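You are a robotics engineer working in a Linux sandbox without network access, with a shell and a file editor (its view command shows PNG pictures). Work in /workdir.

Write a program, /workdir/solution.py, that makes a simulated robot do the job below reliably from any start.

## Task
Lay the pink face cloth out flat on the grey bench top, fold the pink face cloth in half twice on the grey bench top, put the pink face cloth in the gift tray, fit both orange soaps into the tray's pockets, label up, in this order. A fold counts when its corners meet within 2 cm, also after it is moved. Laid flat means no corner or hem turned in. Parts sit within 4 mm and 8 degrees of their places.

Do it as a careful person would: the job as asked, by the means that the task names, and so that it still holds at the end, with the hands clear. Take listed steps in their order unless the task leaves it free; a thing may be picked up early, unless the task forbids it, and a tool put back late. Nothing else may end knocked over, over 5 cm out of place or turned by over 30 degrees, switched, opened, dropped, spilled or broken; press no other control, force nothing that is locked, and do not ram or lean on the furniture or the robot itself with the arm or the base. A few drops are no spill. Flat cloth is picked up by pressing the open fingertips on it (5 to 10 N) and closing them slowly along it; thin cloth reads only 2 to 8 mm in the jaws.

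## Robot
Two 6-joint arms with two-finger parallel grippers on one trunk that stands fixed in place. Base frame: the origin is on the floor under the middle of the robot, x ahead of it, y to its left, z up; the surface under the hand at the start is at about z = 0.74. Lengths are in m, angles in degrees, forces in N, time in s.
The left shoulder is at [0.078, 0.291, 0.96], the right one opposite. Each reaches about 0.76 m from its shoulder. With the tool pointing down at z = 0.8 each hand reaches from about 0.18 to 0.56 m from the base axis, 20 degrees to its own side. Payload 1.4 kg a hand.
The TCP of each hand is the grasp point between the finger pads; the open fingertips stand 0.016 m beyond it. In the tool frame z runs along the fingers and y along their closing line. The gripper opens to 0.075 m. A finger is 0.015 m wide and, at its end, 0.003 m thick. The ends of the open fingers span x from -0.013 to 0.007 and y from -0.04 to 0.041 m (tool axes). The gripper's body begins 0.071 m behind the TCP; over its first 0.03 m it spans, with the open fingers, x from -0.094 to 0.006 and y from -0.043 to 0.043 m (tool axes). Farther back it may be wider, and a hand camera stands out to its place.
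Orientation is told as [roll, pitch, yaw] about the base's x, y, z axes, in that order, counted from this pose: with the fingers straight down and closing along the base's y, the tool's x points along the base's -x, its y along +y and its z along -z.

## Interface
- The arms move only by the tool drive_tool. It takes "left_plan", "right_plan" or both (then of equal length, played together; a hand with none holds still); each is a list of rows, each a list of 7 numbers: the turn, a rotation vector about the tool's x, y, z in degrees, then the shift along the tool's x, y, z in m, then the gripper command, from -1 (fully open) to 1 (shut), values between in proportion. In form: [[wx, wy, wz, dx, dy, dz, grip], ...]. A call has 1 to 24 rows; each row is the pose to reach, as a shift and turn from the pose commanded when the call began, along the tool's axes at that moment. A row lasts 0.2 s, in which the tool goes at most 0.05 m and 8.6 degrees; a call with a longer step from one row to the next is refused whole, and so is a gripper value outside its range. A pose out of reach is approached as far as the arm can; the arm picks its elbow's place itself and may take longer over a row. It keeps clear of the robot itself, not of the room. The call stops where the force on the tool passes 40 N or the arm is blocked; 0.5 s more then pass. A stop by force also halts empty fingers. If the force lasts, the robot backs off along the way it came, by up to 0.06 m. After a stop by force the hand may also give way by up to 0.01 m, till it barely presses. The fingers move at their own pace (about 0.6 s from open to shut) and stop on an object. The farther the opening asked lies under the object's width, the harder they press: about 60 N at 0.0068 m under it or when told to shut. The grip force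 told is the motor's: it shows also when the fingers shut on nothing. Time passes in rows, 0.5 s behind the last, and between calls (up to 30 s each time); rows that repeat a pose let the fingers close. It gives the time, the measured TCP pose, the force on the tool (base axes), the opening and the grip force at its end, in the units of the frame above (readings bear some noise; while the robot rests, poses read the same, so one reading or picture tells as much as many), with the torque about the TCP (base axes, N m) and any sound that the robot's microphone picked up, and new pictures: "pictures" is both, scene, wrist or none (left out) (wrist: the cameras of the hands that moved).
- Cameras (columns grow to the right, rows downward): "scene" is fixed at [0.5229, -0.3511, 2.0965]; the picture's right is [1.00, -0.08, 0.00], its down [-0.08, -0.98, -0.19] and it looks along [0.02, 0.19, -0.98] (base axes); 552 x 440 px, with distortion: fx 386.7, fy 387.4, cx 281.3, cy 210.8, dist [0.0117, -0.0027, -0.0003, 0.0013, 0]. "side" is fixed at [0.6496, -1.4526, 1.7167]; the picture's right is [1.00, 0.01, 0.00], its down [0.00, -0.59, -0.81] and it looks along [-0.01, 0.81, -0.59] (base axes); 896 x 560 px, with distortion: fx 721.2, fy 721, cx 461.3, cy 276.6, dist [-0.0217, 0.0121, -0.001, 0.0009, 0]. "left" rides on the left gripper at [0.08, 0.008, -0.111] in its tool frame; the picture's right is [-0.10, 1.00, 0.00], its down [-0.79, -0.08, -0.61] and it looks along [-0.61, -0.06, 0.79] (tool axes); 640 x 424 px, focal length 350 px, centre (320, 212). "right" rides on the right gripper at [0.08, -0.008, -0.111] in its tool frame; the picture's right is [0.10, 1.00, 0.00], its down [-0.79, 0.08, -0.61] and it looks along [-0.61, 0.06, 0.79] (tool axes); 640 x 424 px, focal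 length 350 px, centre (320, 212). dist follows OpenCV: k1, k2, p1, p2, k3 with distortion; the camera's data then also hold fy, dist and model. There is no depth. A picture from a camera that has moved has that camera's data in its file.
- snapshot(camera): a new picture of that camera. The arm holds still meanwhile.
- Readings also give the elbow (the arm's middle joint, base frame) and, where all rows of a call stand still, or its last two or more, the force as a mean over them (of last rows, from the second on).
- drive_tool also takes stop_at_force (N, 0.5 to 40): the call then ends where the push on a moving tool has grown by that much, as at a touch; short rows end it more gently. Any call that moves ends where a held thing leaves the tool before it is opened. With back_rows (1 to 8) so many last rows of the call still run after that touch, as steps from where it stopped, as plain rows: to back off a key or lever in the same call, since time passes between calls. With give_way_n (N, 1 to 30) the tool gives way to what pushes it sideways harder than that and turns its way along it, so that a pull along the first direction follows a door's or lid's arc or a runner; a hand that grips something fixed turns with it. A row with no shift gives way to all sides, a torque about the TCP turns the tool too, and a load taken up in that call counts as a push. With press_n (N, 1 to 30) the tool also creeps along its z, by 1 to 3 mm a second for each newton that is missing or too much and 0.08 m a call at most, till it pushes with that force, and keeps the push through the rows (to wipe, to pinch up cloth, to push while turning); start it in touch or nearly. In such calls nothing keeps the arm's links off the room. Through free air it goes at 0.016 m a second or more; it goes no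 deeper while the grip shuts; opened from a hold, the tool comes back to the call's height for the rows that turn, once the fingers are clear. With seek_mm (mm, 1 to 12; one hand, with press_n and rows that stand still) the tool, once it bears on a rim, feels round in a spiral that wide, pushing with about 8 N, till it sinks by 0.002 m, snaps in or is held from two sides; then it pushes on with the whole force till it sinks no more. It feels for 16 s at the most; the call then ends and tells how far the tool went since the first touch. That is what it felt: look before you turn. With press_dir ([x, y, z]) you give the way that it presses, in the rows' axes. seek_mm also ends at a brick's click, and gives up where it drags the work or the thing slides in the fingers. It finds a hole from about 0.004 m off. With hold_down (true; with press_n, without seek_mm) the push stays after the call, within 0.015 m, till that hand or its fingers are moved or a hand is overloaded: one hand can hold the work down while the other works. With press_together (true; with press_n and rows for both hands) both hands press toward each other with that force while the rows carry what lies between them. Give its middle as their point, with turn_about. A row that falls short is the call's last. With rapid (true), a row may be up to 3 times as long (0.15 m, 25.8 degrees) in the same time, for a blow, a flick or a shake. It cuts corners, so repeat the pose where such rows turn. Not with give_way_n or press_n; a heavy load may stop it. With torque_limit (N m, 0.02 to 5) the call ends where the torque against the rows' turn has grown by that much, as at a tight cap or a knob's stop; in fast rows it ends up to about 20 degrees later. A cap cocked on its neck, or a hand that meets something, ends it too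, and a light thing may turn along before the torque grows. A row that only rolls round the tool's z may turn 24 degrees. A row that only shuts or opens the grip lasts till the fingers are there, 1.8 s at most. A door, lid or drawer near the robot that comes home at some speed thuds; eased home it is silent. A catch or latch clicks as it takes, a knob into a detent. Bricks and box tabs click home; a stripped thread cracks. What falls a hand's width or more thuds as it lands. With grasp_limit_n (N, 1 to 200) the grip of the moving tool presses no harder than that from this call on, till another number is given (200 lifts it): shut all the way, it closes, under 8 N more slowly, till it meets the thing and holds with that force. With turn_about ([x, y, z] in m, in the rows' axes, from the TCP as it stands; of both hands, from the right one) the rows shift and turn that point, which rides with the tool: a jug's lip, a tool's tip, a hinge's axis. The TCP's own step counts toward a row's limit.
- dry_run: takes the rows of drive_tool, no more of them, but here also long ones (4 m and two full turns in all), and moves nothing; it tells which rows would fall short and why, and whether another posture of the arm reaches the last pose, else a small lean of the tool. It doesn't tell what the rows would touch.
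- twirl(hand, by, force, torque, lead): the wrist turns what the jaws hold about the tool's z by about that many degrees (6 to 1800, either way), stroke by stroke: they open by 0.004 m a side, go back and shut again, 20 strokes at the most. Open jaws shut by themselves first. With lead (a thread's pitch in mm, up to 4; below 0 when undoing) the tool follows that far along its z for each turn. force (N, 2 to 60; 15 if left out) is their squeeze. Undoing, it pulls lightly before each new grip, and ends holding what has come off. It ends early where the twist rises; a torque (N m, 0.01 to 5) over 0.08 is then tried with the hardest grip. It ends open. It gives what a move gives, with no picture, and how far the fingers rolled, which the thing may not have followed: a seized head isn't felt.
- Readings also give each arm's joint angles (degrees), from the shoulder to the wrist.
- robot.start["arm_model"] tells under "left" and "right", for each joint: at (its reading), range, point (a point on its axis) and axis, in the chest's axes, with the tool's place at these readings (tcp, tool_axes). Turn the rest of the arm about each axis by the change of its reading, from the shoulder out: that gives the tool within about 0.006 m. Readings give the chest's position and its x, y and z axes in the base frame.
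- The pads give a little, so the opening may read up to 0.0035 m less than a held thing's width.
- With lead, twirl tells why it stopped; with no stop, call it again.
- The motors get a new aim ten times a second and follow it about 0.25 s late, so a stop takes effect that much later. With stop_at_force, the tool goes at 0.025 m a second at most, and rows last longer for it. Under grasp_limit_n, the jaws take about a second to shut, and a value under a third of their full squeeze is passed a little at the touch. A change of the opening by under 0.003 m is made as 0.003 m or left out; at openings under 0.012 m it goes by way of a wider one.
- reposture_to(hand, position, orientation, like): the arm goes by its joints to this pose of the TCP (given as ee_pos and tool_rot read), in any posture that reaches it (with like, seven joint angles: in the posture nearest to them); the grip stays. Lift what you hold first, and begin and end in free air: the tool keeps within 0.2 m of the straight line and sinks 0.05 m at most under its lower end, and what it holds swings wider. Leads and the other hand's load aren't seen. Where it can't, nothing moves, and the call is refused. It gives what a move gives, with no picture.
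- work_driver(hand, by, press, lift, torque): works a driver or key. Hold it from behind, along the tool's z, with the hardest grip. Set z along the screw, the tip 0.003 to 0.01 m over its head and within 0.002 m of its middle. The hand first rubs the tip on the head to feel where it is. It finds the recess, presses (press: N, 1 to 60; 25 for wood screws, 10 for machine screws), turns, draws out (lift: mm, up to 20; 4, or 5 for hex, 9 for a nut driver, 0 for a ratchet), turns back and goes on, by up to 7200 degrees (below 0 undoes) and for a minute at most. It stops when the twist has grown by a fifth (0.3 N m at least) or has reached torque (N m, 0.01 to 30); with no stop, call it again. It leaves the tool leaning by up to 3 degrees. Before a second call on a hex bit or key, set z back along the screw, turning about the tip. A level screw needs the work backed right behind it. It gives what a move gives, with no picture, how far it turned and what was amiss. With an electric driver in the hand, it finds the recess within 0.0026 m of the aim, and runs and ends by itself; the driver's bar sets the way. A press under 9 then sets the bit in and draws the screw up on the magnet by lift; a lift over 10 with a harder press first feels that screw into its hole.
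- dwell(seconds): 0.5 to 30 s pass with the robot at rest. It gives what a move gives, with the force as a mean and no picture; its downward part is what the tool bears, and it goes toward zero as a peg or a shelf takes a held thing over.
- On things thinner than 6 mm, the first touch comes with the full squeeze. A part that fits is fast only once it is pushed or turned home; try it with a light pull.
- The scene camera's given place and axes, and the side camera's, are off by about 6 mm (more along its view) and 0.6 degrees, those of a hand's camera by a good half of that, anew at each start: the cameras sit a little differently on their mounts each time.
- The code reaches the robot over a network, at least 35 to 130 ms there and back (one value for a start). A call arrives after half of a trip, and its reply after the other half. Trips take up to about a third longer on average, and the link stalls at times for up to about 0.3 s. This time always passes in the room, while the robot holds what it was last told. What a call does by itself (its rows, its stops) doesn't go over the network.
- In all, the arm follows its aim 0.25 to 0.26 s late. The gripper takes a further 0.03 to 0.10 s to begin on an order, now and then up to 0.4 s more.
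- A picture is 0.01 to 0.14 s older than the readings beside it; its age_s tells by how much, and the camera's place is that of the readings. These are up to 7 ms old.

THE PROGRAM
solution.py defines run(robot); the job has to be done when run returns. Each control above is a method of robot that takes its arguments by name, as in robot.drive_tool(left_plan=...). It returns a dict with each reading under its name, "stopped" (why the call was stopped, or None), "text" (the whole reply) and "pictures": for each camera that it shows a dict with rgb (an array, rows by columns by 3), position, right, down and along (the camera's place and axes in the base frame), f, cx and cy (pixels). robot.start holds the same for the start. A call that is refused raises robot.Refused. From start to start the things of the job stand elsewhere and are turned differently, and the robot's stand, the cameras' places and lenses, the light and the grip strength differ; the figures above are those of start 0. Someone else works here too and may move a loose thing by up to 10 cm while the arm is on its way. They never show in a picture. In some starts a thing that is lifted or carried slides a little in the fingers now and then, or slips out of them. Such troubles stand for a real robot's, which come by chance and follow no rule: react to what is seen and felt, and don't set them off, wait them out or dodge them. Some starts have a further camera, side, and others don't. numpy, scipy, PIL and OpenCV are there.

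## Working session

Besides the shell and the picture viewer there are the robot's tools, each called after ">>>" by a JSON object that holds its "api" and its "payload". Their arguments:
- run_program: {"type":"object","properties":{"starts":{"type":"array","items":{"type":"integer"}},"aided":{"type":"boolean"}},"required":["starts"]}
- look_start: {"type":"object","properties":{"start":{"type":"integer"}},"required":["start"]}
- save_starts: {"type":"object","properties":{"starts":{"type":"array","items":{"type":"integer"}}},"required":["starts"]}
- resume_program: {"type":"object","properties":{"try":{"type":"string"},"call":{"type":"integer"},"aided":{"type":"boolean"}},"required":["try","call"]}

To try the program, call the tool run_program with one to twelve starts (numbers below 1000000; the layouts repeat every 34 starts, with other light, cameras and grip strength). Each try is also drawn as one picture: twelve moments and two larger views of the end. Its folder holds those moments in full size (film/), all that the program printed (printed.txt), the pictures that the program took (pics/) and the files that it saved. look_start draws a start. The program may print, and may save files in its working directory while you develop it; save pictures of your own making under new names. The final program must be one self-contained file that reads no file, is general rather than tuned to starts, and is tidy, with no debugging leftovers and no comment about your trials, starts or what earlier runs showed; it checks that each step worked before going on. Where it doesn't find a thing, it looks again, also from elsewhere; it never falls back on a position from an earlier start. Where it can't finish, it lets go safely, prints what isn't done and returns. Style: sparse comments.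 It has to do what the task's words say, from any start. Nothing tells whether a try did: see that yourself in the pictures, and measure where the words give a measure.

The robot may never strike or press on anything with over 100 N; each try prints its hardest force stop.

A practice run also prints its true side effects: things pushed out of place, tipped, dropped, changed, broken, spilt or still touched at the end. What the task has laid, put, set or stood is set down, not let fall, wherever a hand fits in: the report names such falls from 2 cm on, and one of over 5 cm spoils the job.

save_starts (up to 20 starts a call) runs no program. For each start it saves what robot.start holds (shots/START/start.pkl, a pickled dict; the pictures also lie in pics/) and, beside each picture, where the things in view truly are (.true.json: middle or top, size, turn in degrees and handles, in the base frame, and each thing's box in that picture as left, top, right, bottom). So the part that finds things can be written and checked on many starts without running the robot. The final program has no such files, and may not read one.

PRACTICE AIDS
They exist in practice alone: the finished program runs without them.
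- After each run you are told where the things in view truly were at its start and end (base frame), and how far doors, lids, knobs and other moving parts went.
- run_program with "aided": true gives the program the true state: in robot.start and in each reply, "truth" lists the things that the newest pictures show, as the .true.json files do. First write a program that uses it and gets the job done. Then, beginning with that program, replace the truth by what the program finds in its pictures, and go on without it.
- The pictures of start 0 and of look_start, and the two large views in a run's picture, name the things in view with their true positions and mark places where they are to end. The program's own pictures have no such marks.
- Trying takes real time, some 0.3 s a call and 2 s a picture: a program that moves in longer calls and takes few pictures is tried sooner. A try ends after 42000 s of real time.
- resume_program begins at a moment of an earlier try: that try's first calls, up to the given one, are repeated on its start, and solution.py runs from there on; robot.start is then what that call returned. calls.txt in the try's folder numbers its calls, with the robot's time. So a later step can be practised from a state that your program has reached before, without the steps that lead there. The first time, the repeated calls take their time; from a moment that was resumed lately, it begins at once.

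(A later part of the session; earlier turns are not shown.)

```bash
cd /workdir; cat src/a_base.py src/c_rig.py
```

```text
"""Spread a face cloth, fold it twice, lay it in the gift tray and seat two soaps."""
import itertools
import math
import re

import cv2
import numpy as np
from scipy.optimize import least_squares
from scipy.spatial.transform import Rotation as Rot

BENCH = 0.74
TIP = 0.016
SPAN = 0.075
CLOTH = 0.265
SIGN = {'left': 1.0, 'right': -1.0}
HANDS = tuple(SIGN)
UP = np.array([0.0, 0.0, 1.0])
DOWN = np.diag([-1.0, 1.0, -1.0])


class Failed(Exception):
    """A step that did not work."""


# ---------------------------------------------------------------- geometry

def norm(v):
    return float(np.linalg.norm(v))


def unit(v):
    return np.asarray(v, float) / max(norm(v), 1e-9)


def bearing(v):
    return math.degrees(math.atan2(v[1], v[0]))


def heading(a):
    return np.array([math.cos(math.radians(a)), math.sin(math.radians(a))])


def left_of(v):
    return np.array([-v[1], v[0]])


def wrap(a, period=360):
    return (a + period / 2) % period - period / 2


def rx(a):
    c, s = math.cos(a), math.sin(a)
    return np.array([[1, 0, 0], [0, c, -s], [0, s, c]])


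def ry(a):
    c, s = math.cos(a), math.sin(a)
    return np.array([[c, 0, s], [0, 1, 0], [-s, 0, c]])


def rz(a):
    c, s = math.cos(a), math.sin(a)
    return np.array([[c, -s, 0], [s, c, 0], [0, 0, 1]])


def turn_of(vector):
    return cv2.Rodrigues(np.asarray(vector, float))[0]


def turn_between(a, b):
    return Rot.from_matrix(a.T @ b).as_rotvec()


def tool(yaw, pitch=0.0, roll=0.0):
    """Fingers down and closing across `yaw`; pitch points them along it, roll to its left."""
    return rz(math.radians(yaw)) @ rx(math.radians(roll)) @ ry(-math.radians(pitch)) @ DOWN


def over(xy, height, R):
    """TCP position that has the fingertips `height` above the bench at xy."""
    return np.array([xy[0], xy[1], BENCH + height]) - TIP * R[:, 2]


def tips(p, R):
    return p + TIP * R[:, 2]


# ---------------------------------------------------------------- arm model

UPPER, FORE, WRIST, BEND = 0.264, 0.2522, 0.0737, math.radians(13.76)
HAND = np.array([0.044, 0.0, 0.1666])
LIMITS = np.radians([[-144, 169], [-84, 114], [38, 171], [-82, 82], [7, 173], [-112, 112]])
STIFFNESS = np.array([80.0, 80.0, 80.0, 10.0, 10.0, 10.0])
FRICTION = np.radians([0.3, 1.2, 0.9, 0.65, 0.4, 0.55])
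# Spheres round the gripper, the wrist and the camera: tool x, y, z and radius.
BULK = np.array([[0, 0.03, 0, 0.012], [0, -0.03, 0, 0.012], [-0.02, 0.04, -0.09, 0.022],
                 [-0.02, -0.04, -0.09, 0.022], [-0.06, 0, -0.095, 0.045],
                 [-0.044, 0, -0.1666, 0.069], [0.09, 0, -0.111, 0.02]])
PLATFORM = np.array([0.175, 0.41, 0.865])


def base_of(hand):
    return np.array([0.06, 0.3 * SIGN[hand], 0.96])


def forward(hand, q):
    """TCP position, orientation and position Jacobian at joint angles q."""
    s = SIGN[hand]
    A = rz(-s * q[0])

    def link(a):
        return A[:, 0] * math.sin(a) + UP * math.cos(a)

    shoulder = base_of(hand) + 0.02 * A[:, 0]
    elbow = shoulder + UPPER * link(q[1])
    knuckle = elbow + FORE * link(q[1] + q[2] - BEND)
    pitch = q[1] + q[2] + q[3]
    wrist = knuckle + WRIST * link(pitch)
    B = A @ ry(pitch - math.pi)
    C = B @ rx(s * (q[4] - math.pi / 2))
    R = C @ rz(s * q[5]) @ DOWN
    p = wrist + R @ HAND
    axes = np.array([-s * UP, A[:, 1], A[:, 1], A[:, 1], s * B[:, 0], s * C[:, 2]])
    points = np.array([base_of(hand), shoulder, elbow, knuckle, wrist, wrist])
    return p, R, np.cross(axes, p - points).T


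def inverse(hand, p, R):
    s = SIGN[hand]
    w = p - R @ HAND - base_of(hand)
    azimuth = math.atan2(w[1], w[0])
    M = rz(-azimuth) @ R @ DOWN
    pitch = math.atan2(M[0, 2], M[2, 2]) + math.pi
    x = math.hypot(w[0], w[1]) - 0.02 - WRIST * math.sin(pitch)
    z = w[2] - WRIST * math.cos(pitch)
    k = (x * x + z * z - UPPER ** 2 - FORE ** 2) / (2 * UPPER * FORE)
    if abs(k) > 1:
        return None
    bend = math.acos(k)
    lift = math.atan2(x, z) - math.atan2(FORE * math.sin(bend), UPPER + FORE * k)
    side = math.asin(-max(-1.0, min(1.0, M[1, 2])))
    return np.array([-s * azimuth, lift, bend + BEND, pitch - lift - bend - BEND,
                     s * side + math.pi / 2, s * math.atan2(M[1, 0], M[1, 1])])


def reaches(hand, p, R):
    q = inverse(hand, p, R)
    if q is None or (q < LIMITS[:, 0]).any() or (q > LIMITS[:, 1]).any():
        return False
    centres = p + BULK[:, :3] @ R.T
    beyond = np.maximum(np.c_[centres[:, 0], abs(centres[:, 1]), centres[:, 2]] - PLATFORM, 0)
    post = np.linalg.norm(centres[:, :2] - base_of(hand)[:2], axis=1) - 0.06
    return bool((np.minimum(np.linalg.norm(beyond, axis=1), post) > BULK[:, 3]).all())


def gap_between(a, b):
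    """Free room between two grippers at poses a and b."""
    ca, cb = a[0] + BULK[:, :3] @ a[1].T, b[0] + BULK[:, :3] @ b[1].T
    return float((np.linalg.norm(ca[:, None] - cb, axis=2) - BULK[:, 3, None] - BULK[:, 3]).min())


def leaning(hand, xy, height, R):
    """The pose nearest to R with the fingertips at a place, leaning as far as the reach needs."""
    out = unit(np.asarray(xy) - base_of(hand)[:2])
    axis = np.array([out[1], -out[0], 0])
    for twist in (0, 10, -10, 20, -20, 35, -35):
        for tilt in [*range(0, 76, 2), *range(-2, -30, -2)]:
            Q = turn_of(axis * math.radians(tilt)) @ rz(math.radians(twist)) @ R
            if reaches(hand, over(xy, height, Q), Q):
                return over(xy, height, Q), Q
    raise Failed(f'the {hand} hand cannot reach [{xy[0]:.2f}, {xy[1]:.2f}]')


def grasps(hand, xy, wanted, slack=0):
    """Ways to set the fingertips down at xy, near one of the (yaw, roll) wanted: (cost, orientation)."""
    found = []
    margin = 0.012 * unit(np.asarray(xy) - base_of(hand)[:2])
    for rank, (yaw, roll) in enumerate(wanted):
        for off in range(-slack, slack + 1, 10 if slack > 20 else 5):
            for pitch in range(-32, 37, 4):
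                R = tool(yaw + off, pitch, roll)
                if all(reaches(hand, over(xy + k * margin, z, R), R) for k, z in ((-0.5, -0.02), (1, 0), (1, 0.04))):
                    found.append((abs(off) + 0.7 * abs(pitch) + 12 * rank, R))
    return sorted(found, key=lambda f: f[0])


def across(direction):
    """Both ways of closing the fingers across a direction."""
    return [(bearing(direction), 0), (bearing(direction) + 180, 0)]


def along(inward, lean):
    """Both ways of closing the fingers along a direction, pointing into it by `lean`."""
    return [(bearing(inward) - 90, lean), (bearing(inward) + 90, -lean)]


def yaw_of(R):
    return bearing(R[:, 1]) - 90


def pitch_of(R):
    return math.degrees(math.asin(R[:2, 2] @ heading(yaw_of(R))))


# ---------------------------------------------------------------- motion

class Arm:
    """What one arm was told, what it is meant to do, and how it lags."""

    def __init__(self, pose, width):
        self.sent = self.goal = pose
        self.width = width
        self.adrift = False
        self.side = np.zeros(6)
        self.lead = np.array([-FRICTION, FRICTION])
        self.mounts = []
        self.grey = None


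class Rig:
    """Moves the hands through absolute poses, leading each joint by its friction."""

    def __init__(self, robot):
        self.robot = robot
        self.reply = robot.start
        self.scene = None, None
        self.has_side = 'side' in self.reply.get('pictures', {})
        self.arms = {h: Arm(self.pose(h), 0.0 if self.squeeze(h) > 3 else self.width(h)) for h in HANDS}
        for hand in HANDS:
            if hand in self.reply.get('pictures', {}):
                self.hand_view(hand)

    def pose(self, hand):
        R = Rot.from_euler('xyz', self.reply[hand + '_tool_rot'], degrees=True).as_matrix() @ DOWN
        return np.array(self.reply[hand + '_ee_pos'], float), R

    def width(self, hand):
        return self.reply[hand + '_width']

    def squeeze(self, hand):
        return self.reply[hand + '_finger_force']

    def aims(self, hand, poses, push):
        arm = self.arms[hand]
        before, aims = inverse(hand, *arm.goal), []
        for p, R, width in poses:
            q = inverse(hand, p, R)
            if q is not None and before is not None:
                arm.side = np.clip(arm.side + (q - before) / math.radians(0.25), -1, 1)
                lead = arm.lead.mean(0) + arm.side * (arm.lead[1] - arm.lead[0]) / 2
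                if push:
                    lead = lead - push * forward(hand, q)[2][2] / STIFFNESS
                p, R, _ = forward(hand, q + lead)
            aims.append((p, R, width))
            before = q
        return aims

    @staticmethod
    def subdivide(starts, paths, step, degrees):
        rows, now = {h: [] for h in paths}, dict(starts)
        for stops in zip(*paths.values()):
            legs, count = {}, 1
            for hand, stop in zip(paths, stops):
                p0, R0, w0 = now[hand]
                now[hand] = p, R, w = [old if new is None else new for old, new in zip(now[hand], stop)]
                legs[hand] = p0, R0, w0, p - p0, turn_between(R0, R), w - w0
                count = max(count, math.ceil(norm(p - p0) / step - 1e-6),
                            math.ceil(math.degrees(norm(legs[hand][4])) / degrees - 1e-6))
            for hand, (p0, R0, w0, dp, dr, dw) in legs.items():
                rows[hand] += [(p0 + f * dp, R0 @ turn_of(f * dr), w0 + f * dw)
                               for f in np.arange(1, count + 1) / count]
        return rows

    def plans(self, rows):
        plans = {}
        for hand, poses in rows.items():
            (p0, R0), before = self.arms[hand].sent, np.zeros(3)
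            plan = plans[hand + '_plan'] = []
            for p, R, width in poses:
                turn = np.degrees(turn_between(R0, R))
                before = min((turn, turn - 360 * unit(turn)), key=lambda t: norm(t - before))
                plan.append(np.r_[before, R0.T @ (p - p0), np.clip(round(1 - 2 * width / SPAN, 4), -1, 1)].tolist())
        return plans

    def feasible(self, rows):
        sparse = {h: r[::-math.ceil(len(r) / 24)][::-1] for h, r in rows.items()}
        text = self.robot.dry_run(**self.plans(sparse))['text']
        if 'fall short' in text: log('  | DRY', text[:200])  #DEV
        return 'fall short' not in text

    def move(self, paths, step=0.03, push=0.0, hold=0, check=False, pictures=None, **options):
        """Play paths of (position, orientation, opening), None keeping a value; True if not cut short."""
        arms = {h: self.arms[h] for h in paths}
        sides = {h: a.side for h, a in arms.items()}
        pace = 3 if options.get('rapid') else 1
        poses = self.subdivide({h: (*a.goal, a.width) for h, a in arms.items()}, paths, step, 7.5 * pace)
        aims = {h: self.aims(h, poses[h], push) for h in arms}
        rows = self.subdivide({h: (*a.sent, a.width) for h, a in arms.items()}, aims, 0.049 * pace, 8.4 * pace)
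        if check and not self.feasible(rows):
            for hand, arm in arms.items():
                arm.side = sides[hand]
            return False
        rows = {h: r + r[-1:] * hold for h, r in rows.items()}
        left = len(next(iter(rows.values())))
        while left:
            done = min(left, 24)
            extra = {'pictures': pictures} if pictures and done == left else {}
            self.reply = self.robot.drive_tool(**self.plans({h: r[:done] for h, r in rows.items()}),
                                               **options, **extra)
            dev_reply(self.reply)  #DEV
            short = re.findall(r'out of reach.*?row (\d+).*?short by ([\d.]+) m', self.reply['text'])
            if short:
                done = min(int(row) for row, _ in short)
            for hand, arm in arms.items():
                *arm.sent, arm.width = rows[hand][done - 1]
                arm.adrift |= bool(short)
            if self.reply['stopped'] or any(float(by) > 0.003 for _, by in short):
                for hand, arm in arms.items():
                    arm.goal, arm.side = self.pose(hand), np.zeros(6)
                    if self.reply['stopped']:
                        arm.sent = arm.goal
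                return False
            rows, left = {h: r[done:] for h, r in rows.items()}, left - done
        for hand, arm in arms.items():
            arm.goal = poses[hand][-1][:2]
        return True

    def stay(self, hands, rows=1, **options):
        return self.move({h: [(None, None, None)] * rows for h in hands}, **options)

    def grip(self, hands, width, **options):
        return self.move({h: [(None, None, width)] for h in hands}, **options)

    def travel(self, goals, width=None, then=None, **options):
        """Go to poses through free air along the joints' own arcs, and on through `then`."""
        paths = {}
        for hand, goal in goals.items():
            q0, q1 = inverse(hand, *self.arms[hand].goal), inverse(hand, *goal)
            paths[hand] = [(*goal, width)] if q0 is None else (q0, q1)
        count = 1
        for hand, ends in paths.items():
            if len(ends) == 2:
                (p0, R0), (p1, R1) = self.arms[hand].goal, goals[hand]
                count = max(count, math.ceil(norm(p1 - p0) / 0.037),
                            math.ceil(math.degrees(norm(turn_between(R0, R1))) / 7))
        for hand, ends in paths.items():
            if len(ends) == 2:
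                floor = min(self.arms[hand].goal[0][2], goals[hand][0][2])
                steps = [forward(hand, ends[0] + (ends[1] - ends[0]) * k / count)[:2] for k in range(1, count + 1)]
                paths[hand] = [(np.r_[p[:2], max(p[2], floor)], R, width) for p, R in steps]
            else:
                paths[hand] = ends * count
            paths[hand] += then[hand] if then else []
        return self.move(paths, step=0.044, check=True, **options)

    def settle(self, hands, within=0.002, tries=3, **options):
        """Work off what the joints' friction has left of the error."""
        for _ in range(tries):
            astray = []
            for hand in hands:
                arm, now = self.arms[hand], self.pose(hand)
                if norm(now[0] - arm.goal[0]) < within and norm(turn_between(now[1], arm.goal[1])) < 0.02:
                    continue
                wanted, reached = inverse(hand, *arm.goal), inverse(hand, *now)
                if wanted is None or reached is None:
                    continue
                astray.append(hand)
                for j, error in enumerate(wanted - reached):
                    if abs(error) > math.radians(0.07):
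                        if abs(arm.side[j]) > 0.9:
                            arm.lead[int(arm.side[j] > 0), j] += 0.9 * error
                        arm.side[j] = math.copysign(1, error)
                arm.lead = np.clip(arm.lead, np.array([-FRICTION, FRICTION]) - 0.025,
                                   np.array([-FRICTION, FRICTION]) + 0.025)
            if not astray:
                break
            self.stay(hands, 2, **options)

    def rise(self, hands, height, width=None):
        """Straight up until the fingertips are that high."""
        paths = {}
        for hand in hands:
            p, R = self.arms[hand].goal
            end = tips(p, R)
            if end[2] < BENCH + height - 0.002:
                paths[hand] = [(*leaning(hand, end[:2], height, R), width)]
        return self.move(paths) if paths else True

    def park(self, hands=HANDS):
        """Out of the way at the sides, with open fingers."""
        goals = {}
        for hand in hands:
            R = tool(55 * SIGN[hand])
            goal = over((0.21, 0.53 * SIGN[hand]), 0.17, R), R
            if norm(self.arms[hand].goal[0] - goal[0]) > 0.01:
                goals[hand] = goal
        self.rise(goals, 0.1)
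        if goals and not self.travel(goals, SPAN):
            for hand in goals:
                self.arms[hand].adrift = True
        for hand, (p, R) in goals.items():
            arm = self.arms[hand]
            if arm.adrift:
                rpy = Rot.from_matrix(R @ DOWN).as_euler('xyz', degrees=True)
                try:
                    self.reply = self.robot.reposture_to(hand=hand, position=p.tolist(), orientation=rpy.tolist())
                except self.robot.Refused:
                    continue
                dev_show(self, hand, 'reposture')  #DEV
                arm.sent = arm.goal = self.pose(hand) if self.reply['stopped'] else (p, R)
                arm.side, arm.adrift = np.zeros(6), False

    def hand_view(self, hand):
        """The hand camera's picture in the last reply, placed by the fingertips that it shows."""
        if hand not in self.reply.get('pictures', {}):
            self.stay([hand], pictures='wrist')
        arm, view = self.arms[hand], View(self.reply['pictures'][hand])
        p, R = self.pose(hand)
        if self.width(hand) > 0.035 and self.squeeze(hand) < 2:
            error = view.mount_error(p, R, self.width(hand))
            if error is not None:
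                arm.mounts.append(error)
        if arm.mounts:
            view.at = view.at + R @ np.median(arm.mounts, 0)
        view.hide_gripper(p, R, self.width(hand))
        view.balance()
        return view

    def fixed_view(self, camera='scene'):
        reply = self.robot.snapshot(camera=camera)
        dev_reply(reply)  #DEV
        view = View(reply['pictures'][camera])
        ahead = [[0.3, -0.3, BENCH], [0.75, -0.3, BENCH], [0.75, 0.35, BENCH], [0.3, 0.35, BENCH]]
        region = cv2.fillConvexPoly(np.zeros_like(view.seen), view.pixels(ahead).astype(np.int32), 1)
        view.balance(region > 0)
        return view

    def outlooks(self):
        """Views of the bench: the scene camera's first, then those from elsewhere."""
        self.park()
        if self.scene[0] is not self.reply:
            self.scene = self.reply, self.fixed_view()
        yield self.scene[1]
        yield self.fixed_view()
        if self.has_side:
            yield self.fixed_view('side')
        for y in (0.25, 0.0):
            for hand in HANDS:
                R = tool(0, 55)
                if self.travel({hand: leaning(hand, (0.4, y * SIGN[hand]), 0.4, R)}, hold=1, pictures='wrist'):
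                    view = self.hand_view(hand)
                    self.park()
                    yield view

    def search(self, finder, what):
        for view in self.outlooks():
            found = finder(view)
            if found:
                return found
        raise Failed(f'{what} is not to be seen')
```

```bash
cd /workdir; cat src/b_vision.py src/d_things.py
```

```text
# ---------------------------------------------------------------- pictures

# Corners of a finger in the tool frame, y counted outward from its pad.
FINGER = np.array([[0.008, 0, 0.016], [0.008, 0.003, 0.016], [-0.013, 0, 0.016], [-0.013, 0.003, 0.016],
                   [0.007, 0.025, -0.05], [0.007, -0.001, -0.05], [-0.05, -0.001, -0.05],
                   [-0.04, 0.028, -0.05], [0.007, 0.025, -0.075]])
HOUSING = np.array([[x, y, z] for x in (0.006, -0.09) for y in (-0.046, 0.046) for z in (-0.056, -0.1)])


class View:
    """A picture with its camera, and its colours as measured against the grey bench."""

    def __init__(self, picture):
        self.rgb = np.asarray(picture['rgb'], np.float32)
        self.at = np.array(picture['position'], float)
        u, _, vt = np.linalg.svd([picture['right'], picture['down'], picture['along']])
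        self.axes = u @ vt
        self.K = np.array([[picture['f'], 0, picture['cx']],
                           [0, picture.get('fy') or picture['f'], picture['cy']], [0, 0, 1.0]])
        self.dist = np.array(np.zeros(5) if picture.get('dist') is None else picture['dist'], float)
        self.seen = np.ones(self.rgb.shape[:2], np.uint8)
        self.grey = None

    def pixels(self, points):
        c = (np.asarray(points, float) - self.at) @ self.axes.T
        depth = np.maximum(c[..., 2], 1e-3)
        x, y = c[..., 0] / depth, c[..., 1] / depth
        k1, k2, p1, p2, k3 = self.dist
        r2 = np.minimum(x * x + y * y, 2.0)
        g = 1 + r2 * (k1 + r2 * (k2 + r2 * k3))
        x, y = x * g + 2 * p1 * x * y + p2 * (r2 + 2 * x * x), y * g + p1 * (r2 + 2 * y * y) + 2 * p2 * x * y
        return np.stack([self.K[0, 0] * x + self.K[0, 2], self.K[1, 1] * y + self.K[1, 2]], -1)

    def hide(self, points):
        hull = cv2.convexHull(self.pixels(points).astype(np.int32))
        cv2.fillConvexPoly(self.seen, hull, 0)
        cv2.polylines(self.seen, [hull], True, 0, 4)

    def hide_gripper(self, p, R, width):
        for part in [HOUSING] + [(FINGER + [0, width / 2, 0]) * [1, s, 1] for s in (1, -1)]:
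            self.hide(p + part @ R.T)

    def hide_pink(self):
        r, g, b = cv2.split(cv2.blur(self.rgb, (5, 5)) / self.grey)
        pink = (r > 1.1 * g) & (g - b < 0.03 * g + 0.4 * (r - g))
        pink = cv2.morphologyEx(pink.astype(np.uint8), cv2.MORPH_OPEN, np.ones((7, 7), np.uint8))
        self.seen[cv2.dilate(pink, np.ones((9, 9), np.uint8)) > 0] = 0

    def mount_error(self, p, R, width):
        """How far the camera sits from its given place, in tool axes, going by the fingertips."""
        ends = p + np.array([[0.007, s * (width / 2 + 0.0016), TIP] for s in (1, -1)]) @ R.T
        grey = cv2.GaussianBlur(self.rgb.mean(2), (0, 0), 0.8)
        found = []
        for u, v in self.pixels(ends).astype(int):
            window = grey[v - 30:v + 40, u - 32:u + 33]
            dark, bright = np.percentile(window, (4, 60))
            labels = cv2.connectedComponents((window < (dark + bright) / 2).astype(np.uint8))[1]
            rows, columns = np.nonzero(labels == np.bincount(labels[-1], minlength=2)[1:].argmax() + 1)
            if bright < 1.6 * dark or not len(rows) or rows.min() < 3:
                return None
            end = columns[rows < rows.min() + 3]
            if np.ptp(end) > 14:
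                return None
            found.append([u - 32 + end.mean(), v - 30 + rows.min() - 0.5])
        fit = least_squares(lambda d: (self.pixels(ends - R @ d) - found).ravel(), np.zeros(3), x_scale=0.001)
        return fit.x if abs(fit.fun).max() < 4 and norm(fit.x) < 0.015 else None

    def balance(self, region=None):
        """Take the commonest nearly colourless tone as the bench's grey."""
        rgb = cv2.blur(self.rgb, (5, 5))
        use = (self.seen > 0) if region is None else region
        px = rgb[use & (rgb.max(2) < 250) & (rgb.min(2) > 45)][::3]
        ab = np.log(px[:, [0, 2]] / px[:, 1:2])
        plain = (ab[:, 0] < 0.12) & (abs(ab[:, 1] + 0.03) < 0.18) & (ab[:, 0] > -0.22)
        self.grey = np.median(px[plain], 0) if plain.sum() > 200 else np.full(3, 160.0)


class Patch:
    """A view redrawn from straight above on a level plane; columns run along x, rows along y."""

    def __init__(self, view, low, high, res, z=BENCH + 0.003):
        self.low, self.res = np.array(low, float), res
        xs, ys = np.meshgrid(np.arange(low[0], high[0], res), np.arange(low[1], high[1], res))
        uv = view.pixels(np.stack([xs, ys, np.full_like(xs, z)], -1)).astype(np.float32)
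        rgb = cv2.remap(view.rgb, uv, None, cv2.INTER_LINEAR, borderMode=cv2.BORDER_REPLICATE)
        self.seen = cv2.remap(view.seen, uv, None, cv2.INTER_NEAREST) > 0
        self.xy = np.stack([xs, ys], -1)
        rgb = cv2.GaussianBlur(rgb, (0, 0), 0.8)
        self.glare = rgb[..., 0] > 249
        rgb = rgb * (view.grey[1] / view.grey)
        self.light = rgb[..., 1] / view.grey[1]
        self.red = (rgb[..., 0] - rgb[..., 1]) / (rgb[..., 1] + 12)
        self.yellow = (rgb[..., 1] - rgb[..., 2]) / (rgb[..., 1] + 12)
        self.rgb = rgb  #DEV

    def place(self, px):
        return self.low + np.asarray(px, float) * self.res

    def pink(self):
        level = np.where(self.yellow < 0.03 + 0.4 * self.red, self.red, 0).astype(np.float32)
        size = int(0.03 / self.res) | 1
        smooth = cv2.blur(level, (size // 5 | 1, size // 5 | 1))
        peak = cv2.dilate(smooth, np.ones((size, size), np.uint8))
        # The cloth is the first thing to be overexposed, and then loses its colour.
        mask = (level > np.clip(0.5 * peak, 0.06, 0.17)) | (self.glare & (self.yellow < 0.09))
        mask &= self.seen & (self.light > 0.2)
        return cv2.morphologyEx(mask.astype(np.uint8), cv2.MORPH_OPEN, np.ones((3, 3), np.uint8))

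    def wood(self):
        return ramp(self.yellow, 0.08, 0.18) * ramp(self.red, -0.08, -0.02) * self.seen

    def mean_over(self, level, yaw, *boxes):
        """At each place, the mean level in boxes (x, y, half length, half width) turned by yaw."""
        half = int(max(math.hypot(abs(x) + a, abs(y) + b) for x, y, a, b in boxes) / self.res) + 2
        xy = np.stack(np.meshgrid(*[np.arange(-half, half + 1) * self.res] * 2), -1)
        u, v = xy @ heading(yaw), xy @ heading(yaw + 90)
        kernel = sum(np.clip(0.5 + np.minimum(a - abs(u - x), b - abs(v - y)) / self.res, 0, 1)
                     for x, y, a, b in boxes)
        return cv2.filter2D(level.astype(np.float32), -1, kernel / kernel.sum(), borderType=cv2.BORDER_CONSTANT)


def ramp(level, start, end):
    return np.clip((level - start) / (end - start), 0, 1)


def fit_line(points):
    middle = points.mean(0)
    return middle, np.linalg.svd(points - middle, full_matrices=False)[2][0]


def crossing(a, b):
    return a[0] + a[1] * np.linalg.solve(np.c_[a[1], -b[1]], b[0] - a[0])[0]


class Corner:
    def __init__(self, index, xy, inward, angle):
        self.index, self.xy, self.inward, self.angle = index, xy, inward, angle


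class Outline:
    """The cloth's silhouette: points 2 mm apart, anticlockwise, and its corners."""

    STEP = 0.002

    def __init__(self, points):
        if cv2.contourArea(points.astype(np.float32), True) < 0:
            points = points[::-1]
        points = sum(np.roll(points, k, 0) for k in range(-2, 3)) / 5
        ring = np.vstack([points, points[:1]])
        run = np.r_[0, np.cumsum(np.linalg.norm(np.diff(ring, axis=0), axis=1))]
        at = np.arange(0, run[-1], self.STEP)
        self.points = np.c_[np.interp(at, run, ring[:, 0]), np.interp(at, run, ring[:, 1])]
        m = cv2.moments((self.points * 1000).astype(np.float32))
        self.area = m['m00'] / 1e6
        self.centre = np.array([m['m10'], m['m01']]) / m['m00'] / 1000
        self.corners = self.find_corners()

    def stretch(self, a, b):
        return self.points[np.arange(a, b + 1) % len(self.points)]

    def find_corners(self):
        pts = self.points
        ahead = np.roll(pts, -14, 0) - np.roll(pts, -3, 0)
        behind = np.roll(pts, 3, 0) - np.roll(pts, 14, 0)
        bend = wrap(np.degrees(np.arctan2(ahead[:, 1], ahead[:, 0]) - np.arctan2(behind[:, 1], behind[:, 0])))
        bend = sum(np.roll(bend, k) for k in range(-3, 4)) / 7
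        peak = np.max([np.roll(bend, k) for k in range(-12, 13)], 0)
        corners = []
        for i in np.flatnonzero((bend >= peak) & (bend > 38)):
            inward = unit(unit(ahead[i]) - unit(behind[i]))
            near = self.stretch(i - 6, i + 6)
            k = int(np.argmin(near @ inward))
            corners.append(Corner(i + k - 6, near[k], inward, 180 - bend[i]))
        return corners

    def between(self, a, b):
        return self.stretch(a.index, a.index + (b.index - a.index) % len(self.points))

    def bulge(self, a, b):
        """How far the outline strays from the straight line from corner a on to corner b."""
        return float(abs((self.between(a, b) - a.xy) @ left_of(unit(b.xy - a.xy))).max())

    def quad(self):
        """The four crossings of the sides of the enclosing rectangle, each side fitted by itself."""
        box = cv2.boxPoints(cv2.minAreaRect((self.points * 1000).astype(np.float32))) / 1000
        if cv2.contourArea(box.astype(np.float32), True) < 0:
            box = box[::-1]
        ends = [int(np.argmin(np.linalg.norm(self.points - c, axis=1))) for c in box]
        lines = []
        for a, b in zip(ends, ends[1:] + ends[:1]):
            side = self.stretch(a, a + (b - a) % len(self.points))
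            lines.append(fit_line(side[len(side) // 10:len(side) - len(side) // 10]))
        return np.array([crossing(lines[i - 1], lines[i]) for i in range(4)])

    def is_like(self, other):
        return np.linalg.norm(self.points[::5, None] - other.points, axis=2).min(1).mean() < 0.005

    def is_flat(self):
        if self.area < 0.955 * CLOTH ** 2:
            return False
        quad = self.quad()
        sides = np.linalg.norm(quad - np.roll(quad, 1, 0), axis=1)
        cut = max(np.linalg.norm(self.points - c, axis=1).min() for c in quad)
        return sides.min() > 0.955 * CLOTH and cut < 0.011

    def is_folded(self, length, width):
        """Whether it is about a rectangle of these shares of the cloth's side."""
        if not -0.02 < self.area / CLOTH ** 2 - length * width < 0.075:
            return False
        quad = self.quad()
        sides = np.sort(np.linalg.norm(quad - np.roll(quad, 1, 0), axis=1))
        return abs(sides - 0.01 - CLOTH * np.repeat([width, length], 2)).max() < 0.035


def find_cloth(view):
    patch = Patch(view, (0.05, -0.85), (1.0, 0.95), 0.0015)
    mask = cv2.morphologyEx(patch.pink(), cv2.MORPH_CLOSE, np.ones((3, 3), np.uint8))
    contours = cv2.findContours(mask, cv2.RETR_EXTERNAL, cv2.CHAIN_APPROX_NONE)[0]
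    best, most = None, 0.03
    for contour in contours:
        if 0.006 < cv2.contourArea(contour) * patch.res ** 2 < 1.4 * CLOTH ** 2:
            inside = cv2.drawContours(np.zeros_like(mask), [contour], 0, 1, -1) > 0
            pinkness = np.percentile(patch.red[inside] - patch.yellow[inside], 80)
            if pinkness > most:
                best, most = contour, pinkness
    return None if best is None else Outline(patch.place(best[:, 0]))


def match_outline(view, points, xy, radius, search, z):
    """Where a hand camera sees the stretch of the outline round xy: the shift, or None."""
    res, half = 0.001, 1.5 * radius + search
    patch = Patch(view, xy - half, xy + half, res, BENCH + z)
    sample = np.where(patch.seen, 2.0 * patch.pink() - 1, 0)
    pad = int(search / res)
    drawn = np.zeros(np.add(sample.shape, 2 * pad), np.uint8)
    cv2.fillPoly(drawn, [np.round(((points - patch.low) / res + pad) * 8).astype(np.int32)], 1, shift=3)
    drawn = 2 * drawn.astype(np.float32) - 1
    shifts = (pad - np.stack(np.meshgrid(np.arange(2 * pad + 1), np.arange(2 * pad + 1)), -1)) * res
    shift = np.zeros(2)
    for spread in (max(radius, 0.8 * search), radius, radius):
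        weight = np.exp(-((patch.xy - xy - shift) ** 2).sum(-1) / (2 * spread ** 2)) * patch.seen
        if (weight * (sample > 0)).sum() < 0.03 * weight.sum():
            return None
        score = cv2.matchTemplate(drawn, (sample * weight / weight.sum()).astype(np.float32), cv2.TM_CCORR)
        best = np.unravel_index(np.argmax(score - 0.015 * (shifts ** 2).sum(-1) / search ** 2), score.shape)
        shift = shifts[best]
    DBG['match'] = round(float(score[best]), 2)  #DEV
    return shift if score[best] > 0.7 and abs(shift).max() < search else None



# ---------------------------------------------------------------- the tray and the soaps

# The tray's frame lies at the middle of its rim, x toward the pockets; a soap's at its centre, x lengthwise.
TRAY = np.array([0.134, 0.103, 0.032])
WALL, DIVIDER = 0.006, 0.069
BED, HALF_BED = np.array([-0.031, 0, -0.027]), 0.097
POCKETS = np.array([[0.1, 0.0462, -0.003], [0.1, -0.0462, -0.003]])
LIP, POCKET_DEPTH = np.array([0.022, 0.0277, 0]), 0.008
SOAP, ROUND, BAND = np.array([0.026, 0.02, 0.01]), 0.0018, 0.0143
CUBE = np.array([[x, y, z] for x in (1, -1) for y in (1, -1) for z in (1, -1)])
BRIGHT, WARM, WOODEN = np.array([[0.4, 0.4, 0.4], [1, 0, -1], [1, 1, -1]])


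def level_pose(xy, z, yaw):
    return np.array([xy[0], xy[1], z]), rz(math.radians(yaw))


def points_of(pose, points):
    return pose[0] + np.asarray(points, float) @ pose[1].T


def within(frame, pose):
    """A pose as told in another's frame."""
    return frame[1].T @ (pose[0] - frame[0]), frame[1].T @ pose[1]


def carried(frame, pose):
    return frame[0] + frame[1] @ pose[0], frame[1] @ pose[1]


def tray_edges():
    """Edges as (start, end, the way across them, the colour that is lost on crossing)."""
    x, y = TRAY[:2] - WALL / 2
    bars = [((-x, y, 0), (x, y, 0)), ((x, y, 0), (x, -y, 0)), ((x, -y, 0), (-x, -y, 0)),
            ((-x, -y, 0), (-x, y, 0)), ((DIVIDER, y, 0), (DIVIDER, -y, 0))]
    edges = []
    for a, b in np.array(bars):
        run = unit(b - a) * WALL
        for out in (np.cross(run, UP), np.cross(UP, run)):
            edges.append((a + run + out / 2, b - run + out / 2, out, WOODEN))
    for pocket, side in itertools.product(POCKETS, ((1, 0, 0), (-1, 0, 0), (0, 1, 0), (0, -1, 0))):
        middle, run = pocket + side * LIP, 0.9 * np.cross(side, UP) * LIP
        edges.append((middle - run, middle + run, -np.array(side), BRIGHT))
    return edges


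def soap_edges(eye):
    """The edges of a soap that are seen from `eye`, a point in its frame."""
    x, y, z = np.eye(3)
    core, edges = SOAP - ROUND, []
    faces = [s * axis for axis in (z, y, x) for s in (1, -1)]
    shown = [face @ eye > abs(face) @ SOAP + 0.05 * norm(eye) for face in faces]
    for i, face in enumerate(faces):
        for j, other in enumerate(faces):
            if not shown[i] or face @ other or shown[j] and i > 0:
                continue
            run, axis = np.cross(face, other), (face + other) * core
            out = unit(face + other) if shown[j] else unit(np.cross(run, eye - axis))
            middle, end = axis + ROUND * out * np.sign(out @ (face + other)), abs(run) @ core
            spans = [(-end, -BAND - 0.001), (BAND + 0.001, end)] if run @ x else [(-end, end)]
            if shown[j]:
                spans = [(0.002 - BAND, BAND - 0.002)] if run @ x else spans
            edges += [(middle + a * run, middle + b * run, other, BRIGHT if shown[j] else WARM) for a, b in spans]
        if shown[i] and not face @ x:
            run = np.cross(face, x) * core
            edges += [(face * SOAP + s * BAND * x - run, face * SOAP + s * BAND * x + run, -s * x, WARM)
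                      for s in (1, -1)]
    return edges


def fit_edges(view, edges, pose, doubt, step, blurs):
    """Pull a pose, known to `doubt` (shifts, turns), onto the picture's edges: (share of them found, pose)."""
    rows = [(a + f * (b - a), unit(b - a), unit(out), colour) for a, b, out, colour in edges
            for f in np.linspace(0, 1, int(norm(b - a) / step) + 2)]
    points, tangents, outs, colours = map(np.array, zip(*rows))
    image = cv2.GaussianBlur(view.rgb / view.grey.astype(np.float32), (0, 0), 0.7)
    prior = np.diag(1 / np.r_[doubt[:3], np.radians(doubt[3:])] ** 2)
    x = np.zeros(6)

    def moved(x):
        return pose[0] + x[:3], turn_of(x[3:]) @ pose[1]

    def project(x, offset=0):
        return view.pixels(points_of(moved(x), points + offset))

    def drops(at, normal, offsets):
        uv = (at[:, None] + offsets[:, None] * normal[:, None]).astype(np.float32)
        gap = (1.2 * normal[:, None]).astype(np.float32)
        before, after = (cv2.remap(image, uv + s * gap, None, cv2.INTER_LINEAR) for s in (-1, 1))
        seen = np.minimum(*(cv2.remap(view.seen, uv + 2 * s * gap, None, cv2.INTER_NEAREST) for s in (-1, 1)))
        return np.maximum(((before - after) * colours[:, None]).sum(-1), 0) * seen, seen

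    for blur in blurs:
        at = project(x)
        normal = (project(x, 1e-3 * tangents) - at)[:, ::-1] * [1, -1]
        normal *= np.sign((normal * (project(x, 1e-3 * outs) - at)).sum(1, keepdims=True))
        normal /= np.linalg.norm(normal, axis=1, keepdims=True) + 1e-9
        offsets = np.arange(-2 * blur - 1, 2 * blur + 1.1, 0.5)
        pull = drops(at, normal, offsets)[0] ** 3 * np.exp(-0.5 * (offsets / blur) ** 2)
        shift = pull @ offsets / (pull.sum(1) + 1e-9)
        weight = np.minimum(np.cbrt(pull.max(1)) / 0.15, 1) ** 2 / (blur ** 2 + 2 * shift ** 2) / 4
        J = np.stack([((project(x + d) - at) * normal).sum(1) / 1e-4 for d in 1e-4 * np.eye(6)], 1)
        x += np.linalg.solve(J.T * weight @ J + prior, J.T @ (weight * shift) * 1.3 - prior @ x)
    drop, seen = drops(project(x), normal, np.zeros(1))
    return float(np.minimum(drop / 0.12, 1).sum() / max(seen.sum(), 0.25 * len(seen))), moved(x)


def fit_tray(view, pose, doubt, blurs=(8, 6, 5, 4, 3, 3, 2, 2, 1.5, 1.5, 1.5)):
    return fit_edges(view, tray_edges(), pose, doubt, 0.003, blurs)


def fit_soap(view, pose, doubt, blurs=(8, 6, 5, 4, 3, 3, 2, 2)):
    for stage in (blurs, (2, 1.5, 1.5, 1.5)):
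        edges = soap_edges(pose[1].T @ (view.at - pose[0]))
        if not edges:
            return 0.0, pose
        score, pose = fit_edges(view, edges, pose, doubt, 0.0012, stage)
    return score, pose


def best_of(fits):
    return max(fits, key=lambda fit: fit[0])


def rough_tray(view, low, high, yaws):
    """The place and yaw, but for a half turn, at which the tray's outline best fits the wood in view."""
    patch = Patch(view, low, high, 0.004, BENCH + 0.02)
    wood, (a, b) = (2 * patch.wood() - 1) * patch.seen * (1 - patch.pink()), TRAY[:2]
    margin = [(s * (a + 0.02), 0, 0.015, b) for s in (1, -1)] + [(0, s * (b + 0.02), a, 0.015) for s in (1, -1)]
    scores = np.array([patch.mean_over(wood, yaw, (0, 0, a, b)) - 0.5 * patch.mean_over(wood, yaw, *margin)
                       for yaw in yaws])
    k, row, column = np.unravel_index(scores.argmax(), scores.shape)
    DBG['rough'] = round(float(scores.max()), 2)  #DEV
    return (patch.xy[row, column], yaws[k]) if scores.max() > 0.2 else None


def find_tray(view):
    """The tray's pose in a fixed camera's picture, or None."""
    rough = rough_tray(view, (0.05, -0.85), (1.0, 0.75), np.arange(0, 180, 5))
    if rough is None:
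        return None
    score, pose = best_of(fit_tray(view, level_pose(rough[0], BENCH + TRAY[2], rough[1] + flip),
                                   (0.02, 0.02, 0.005, 0.3, 0.3, 5), (4, 3, 3, 2, 2, 1.5, 1.5))
                          for flip in (0, 180))
    DBG['tray'] = DBG['rough'], score  #DEV
    return pose if score > 0.35 else None


def sight_tray(view, guess):
    """The tray's full pose in a hand camera's picture, or None."""
    doubt = (0.02, 0.02, 0.012, 4, 4, 5)
    fits = [fit_tray(view, guess, doubt)]
    if fits[0][0] < 0.85:
        rough = rough_tray(view, guess[0][:2] - 0.3, guess[0][:2] + 0.3,
                           bearing(guess[1][:, 0]) + np.arange(-30, 31, 5))
        for dx, dy in [(0, 0), (1, 0), (-1, 0), (0, 1), (0, -1), (1, 1), (1, -1), (-1, 1), (-1, -1)] if rough else []:
            start = level_pose(rough[0] + 0.011 * np.array([dx, dy]), BENCH + TRAY[2], rough[1])
            fits.append(fit_tray(view, start, doubt, (14, 12, 10, 8, 8, 6, 6, 5, 4, 3, 3, 2, 2, 1.5, 1.5)))
    score, pose = best_of(fits)
    DBG['tray'] = [round(f[0], 2) for f in fits]  #DEV
    return pose if score > 0.62 else None


def sight_soap(view, guess, spread=0.008):
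    """The full pose of a soap that lies about at `guess`, or None."""
    doubt = (0.01, 0.01, 0.008, 4, 4, 10)
    offsets = [(0, 0, 0), (1, 0, 0), (-1, 0, 0), (0, 1, 0), (0, -1, 0), (0, 0, 1), (0, 0, -1)]
    fits = [fit_soap(view, (guess[0] + spread * np.array(offset), guess[1]), doubt) for offset in offsets]
    score, pose = best_of(fits)
    DBG['soap'] = [round(f[0], 2) for f in fits]  #DEV
    return pose if score > 0.6 else None


def find_soaps(view, low=(0.1, -0.7), high=(0.78, 0.6), z=BENCH + 0.014):
    """Rough poses of the soaps that lie label up, the clearest first."""
    patch = Patch(view, low, high, 0.002, z + SOAP[2])
    orange = ramp(patch.red + patch.yellow, 0, 0.9) * patch.seen
    green = ramp(patch.red, 0, -0.4) * (patch.yellow > -0.02) * patch.seen
    middle, half, yaws, scores = (SOAP[0] + BAND) / 2, (SOAP[0] - BAND) / 2, np.arange(0, 180, 10), []
    for yaw in yaws:
        ends = np.minimum(*(patch.mean_over(orange, yaw, (s * middle, 0, half, SOAP[1])) for s in (1, -1)))
        band = patch.mean_over(orange, yaw, (0, 0, BAND - 0.003, SOAP[1]))
        stripe = np.maximum(*(patch.mean_over(green, yaw, (0, s * 0.015, 0.012, 0.005)) for s in (1, -1)))
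        scores.append(np.maximum(ends - band, 0) * (0.25 + ramp(stripe, 0.02, 0.3)))
    scores = np.array(scores)
    best, found = scores.max(0), []
    while best.max() > max(0.08, 0.25 * scores.max()) and len(found) < 2:
        spot = np.unravel_index(best.argmax(), best.shape)
        DBG.setdefault('soaps', []).append(round(float(best.max()), 2))  #DEV
        found.append(level_pose(patch.xy[spot], z, yaws[scores[:, spot[0], spot[1]].argmax()]))
        best[np.linalg.norm(patch.xy - patch.xy[spot], axis=2) < 0.055] = 0
    DBG.setdefault('soaps', []).append(round(float(best.max()), 2))  #DEV
    return found


DBG = {}  #DEV
```

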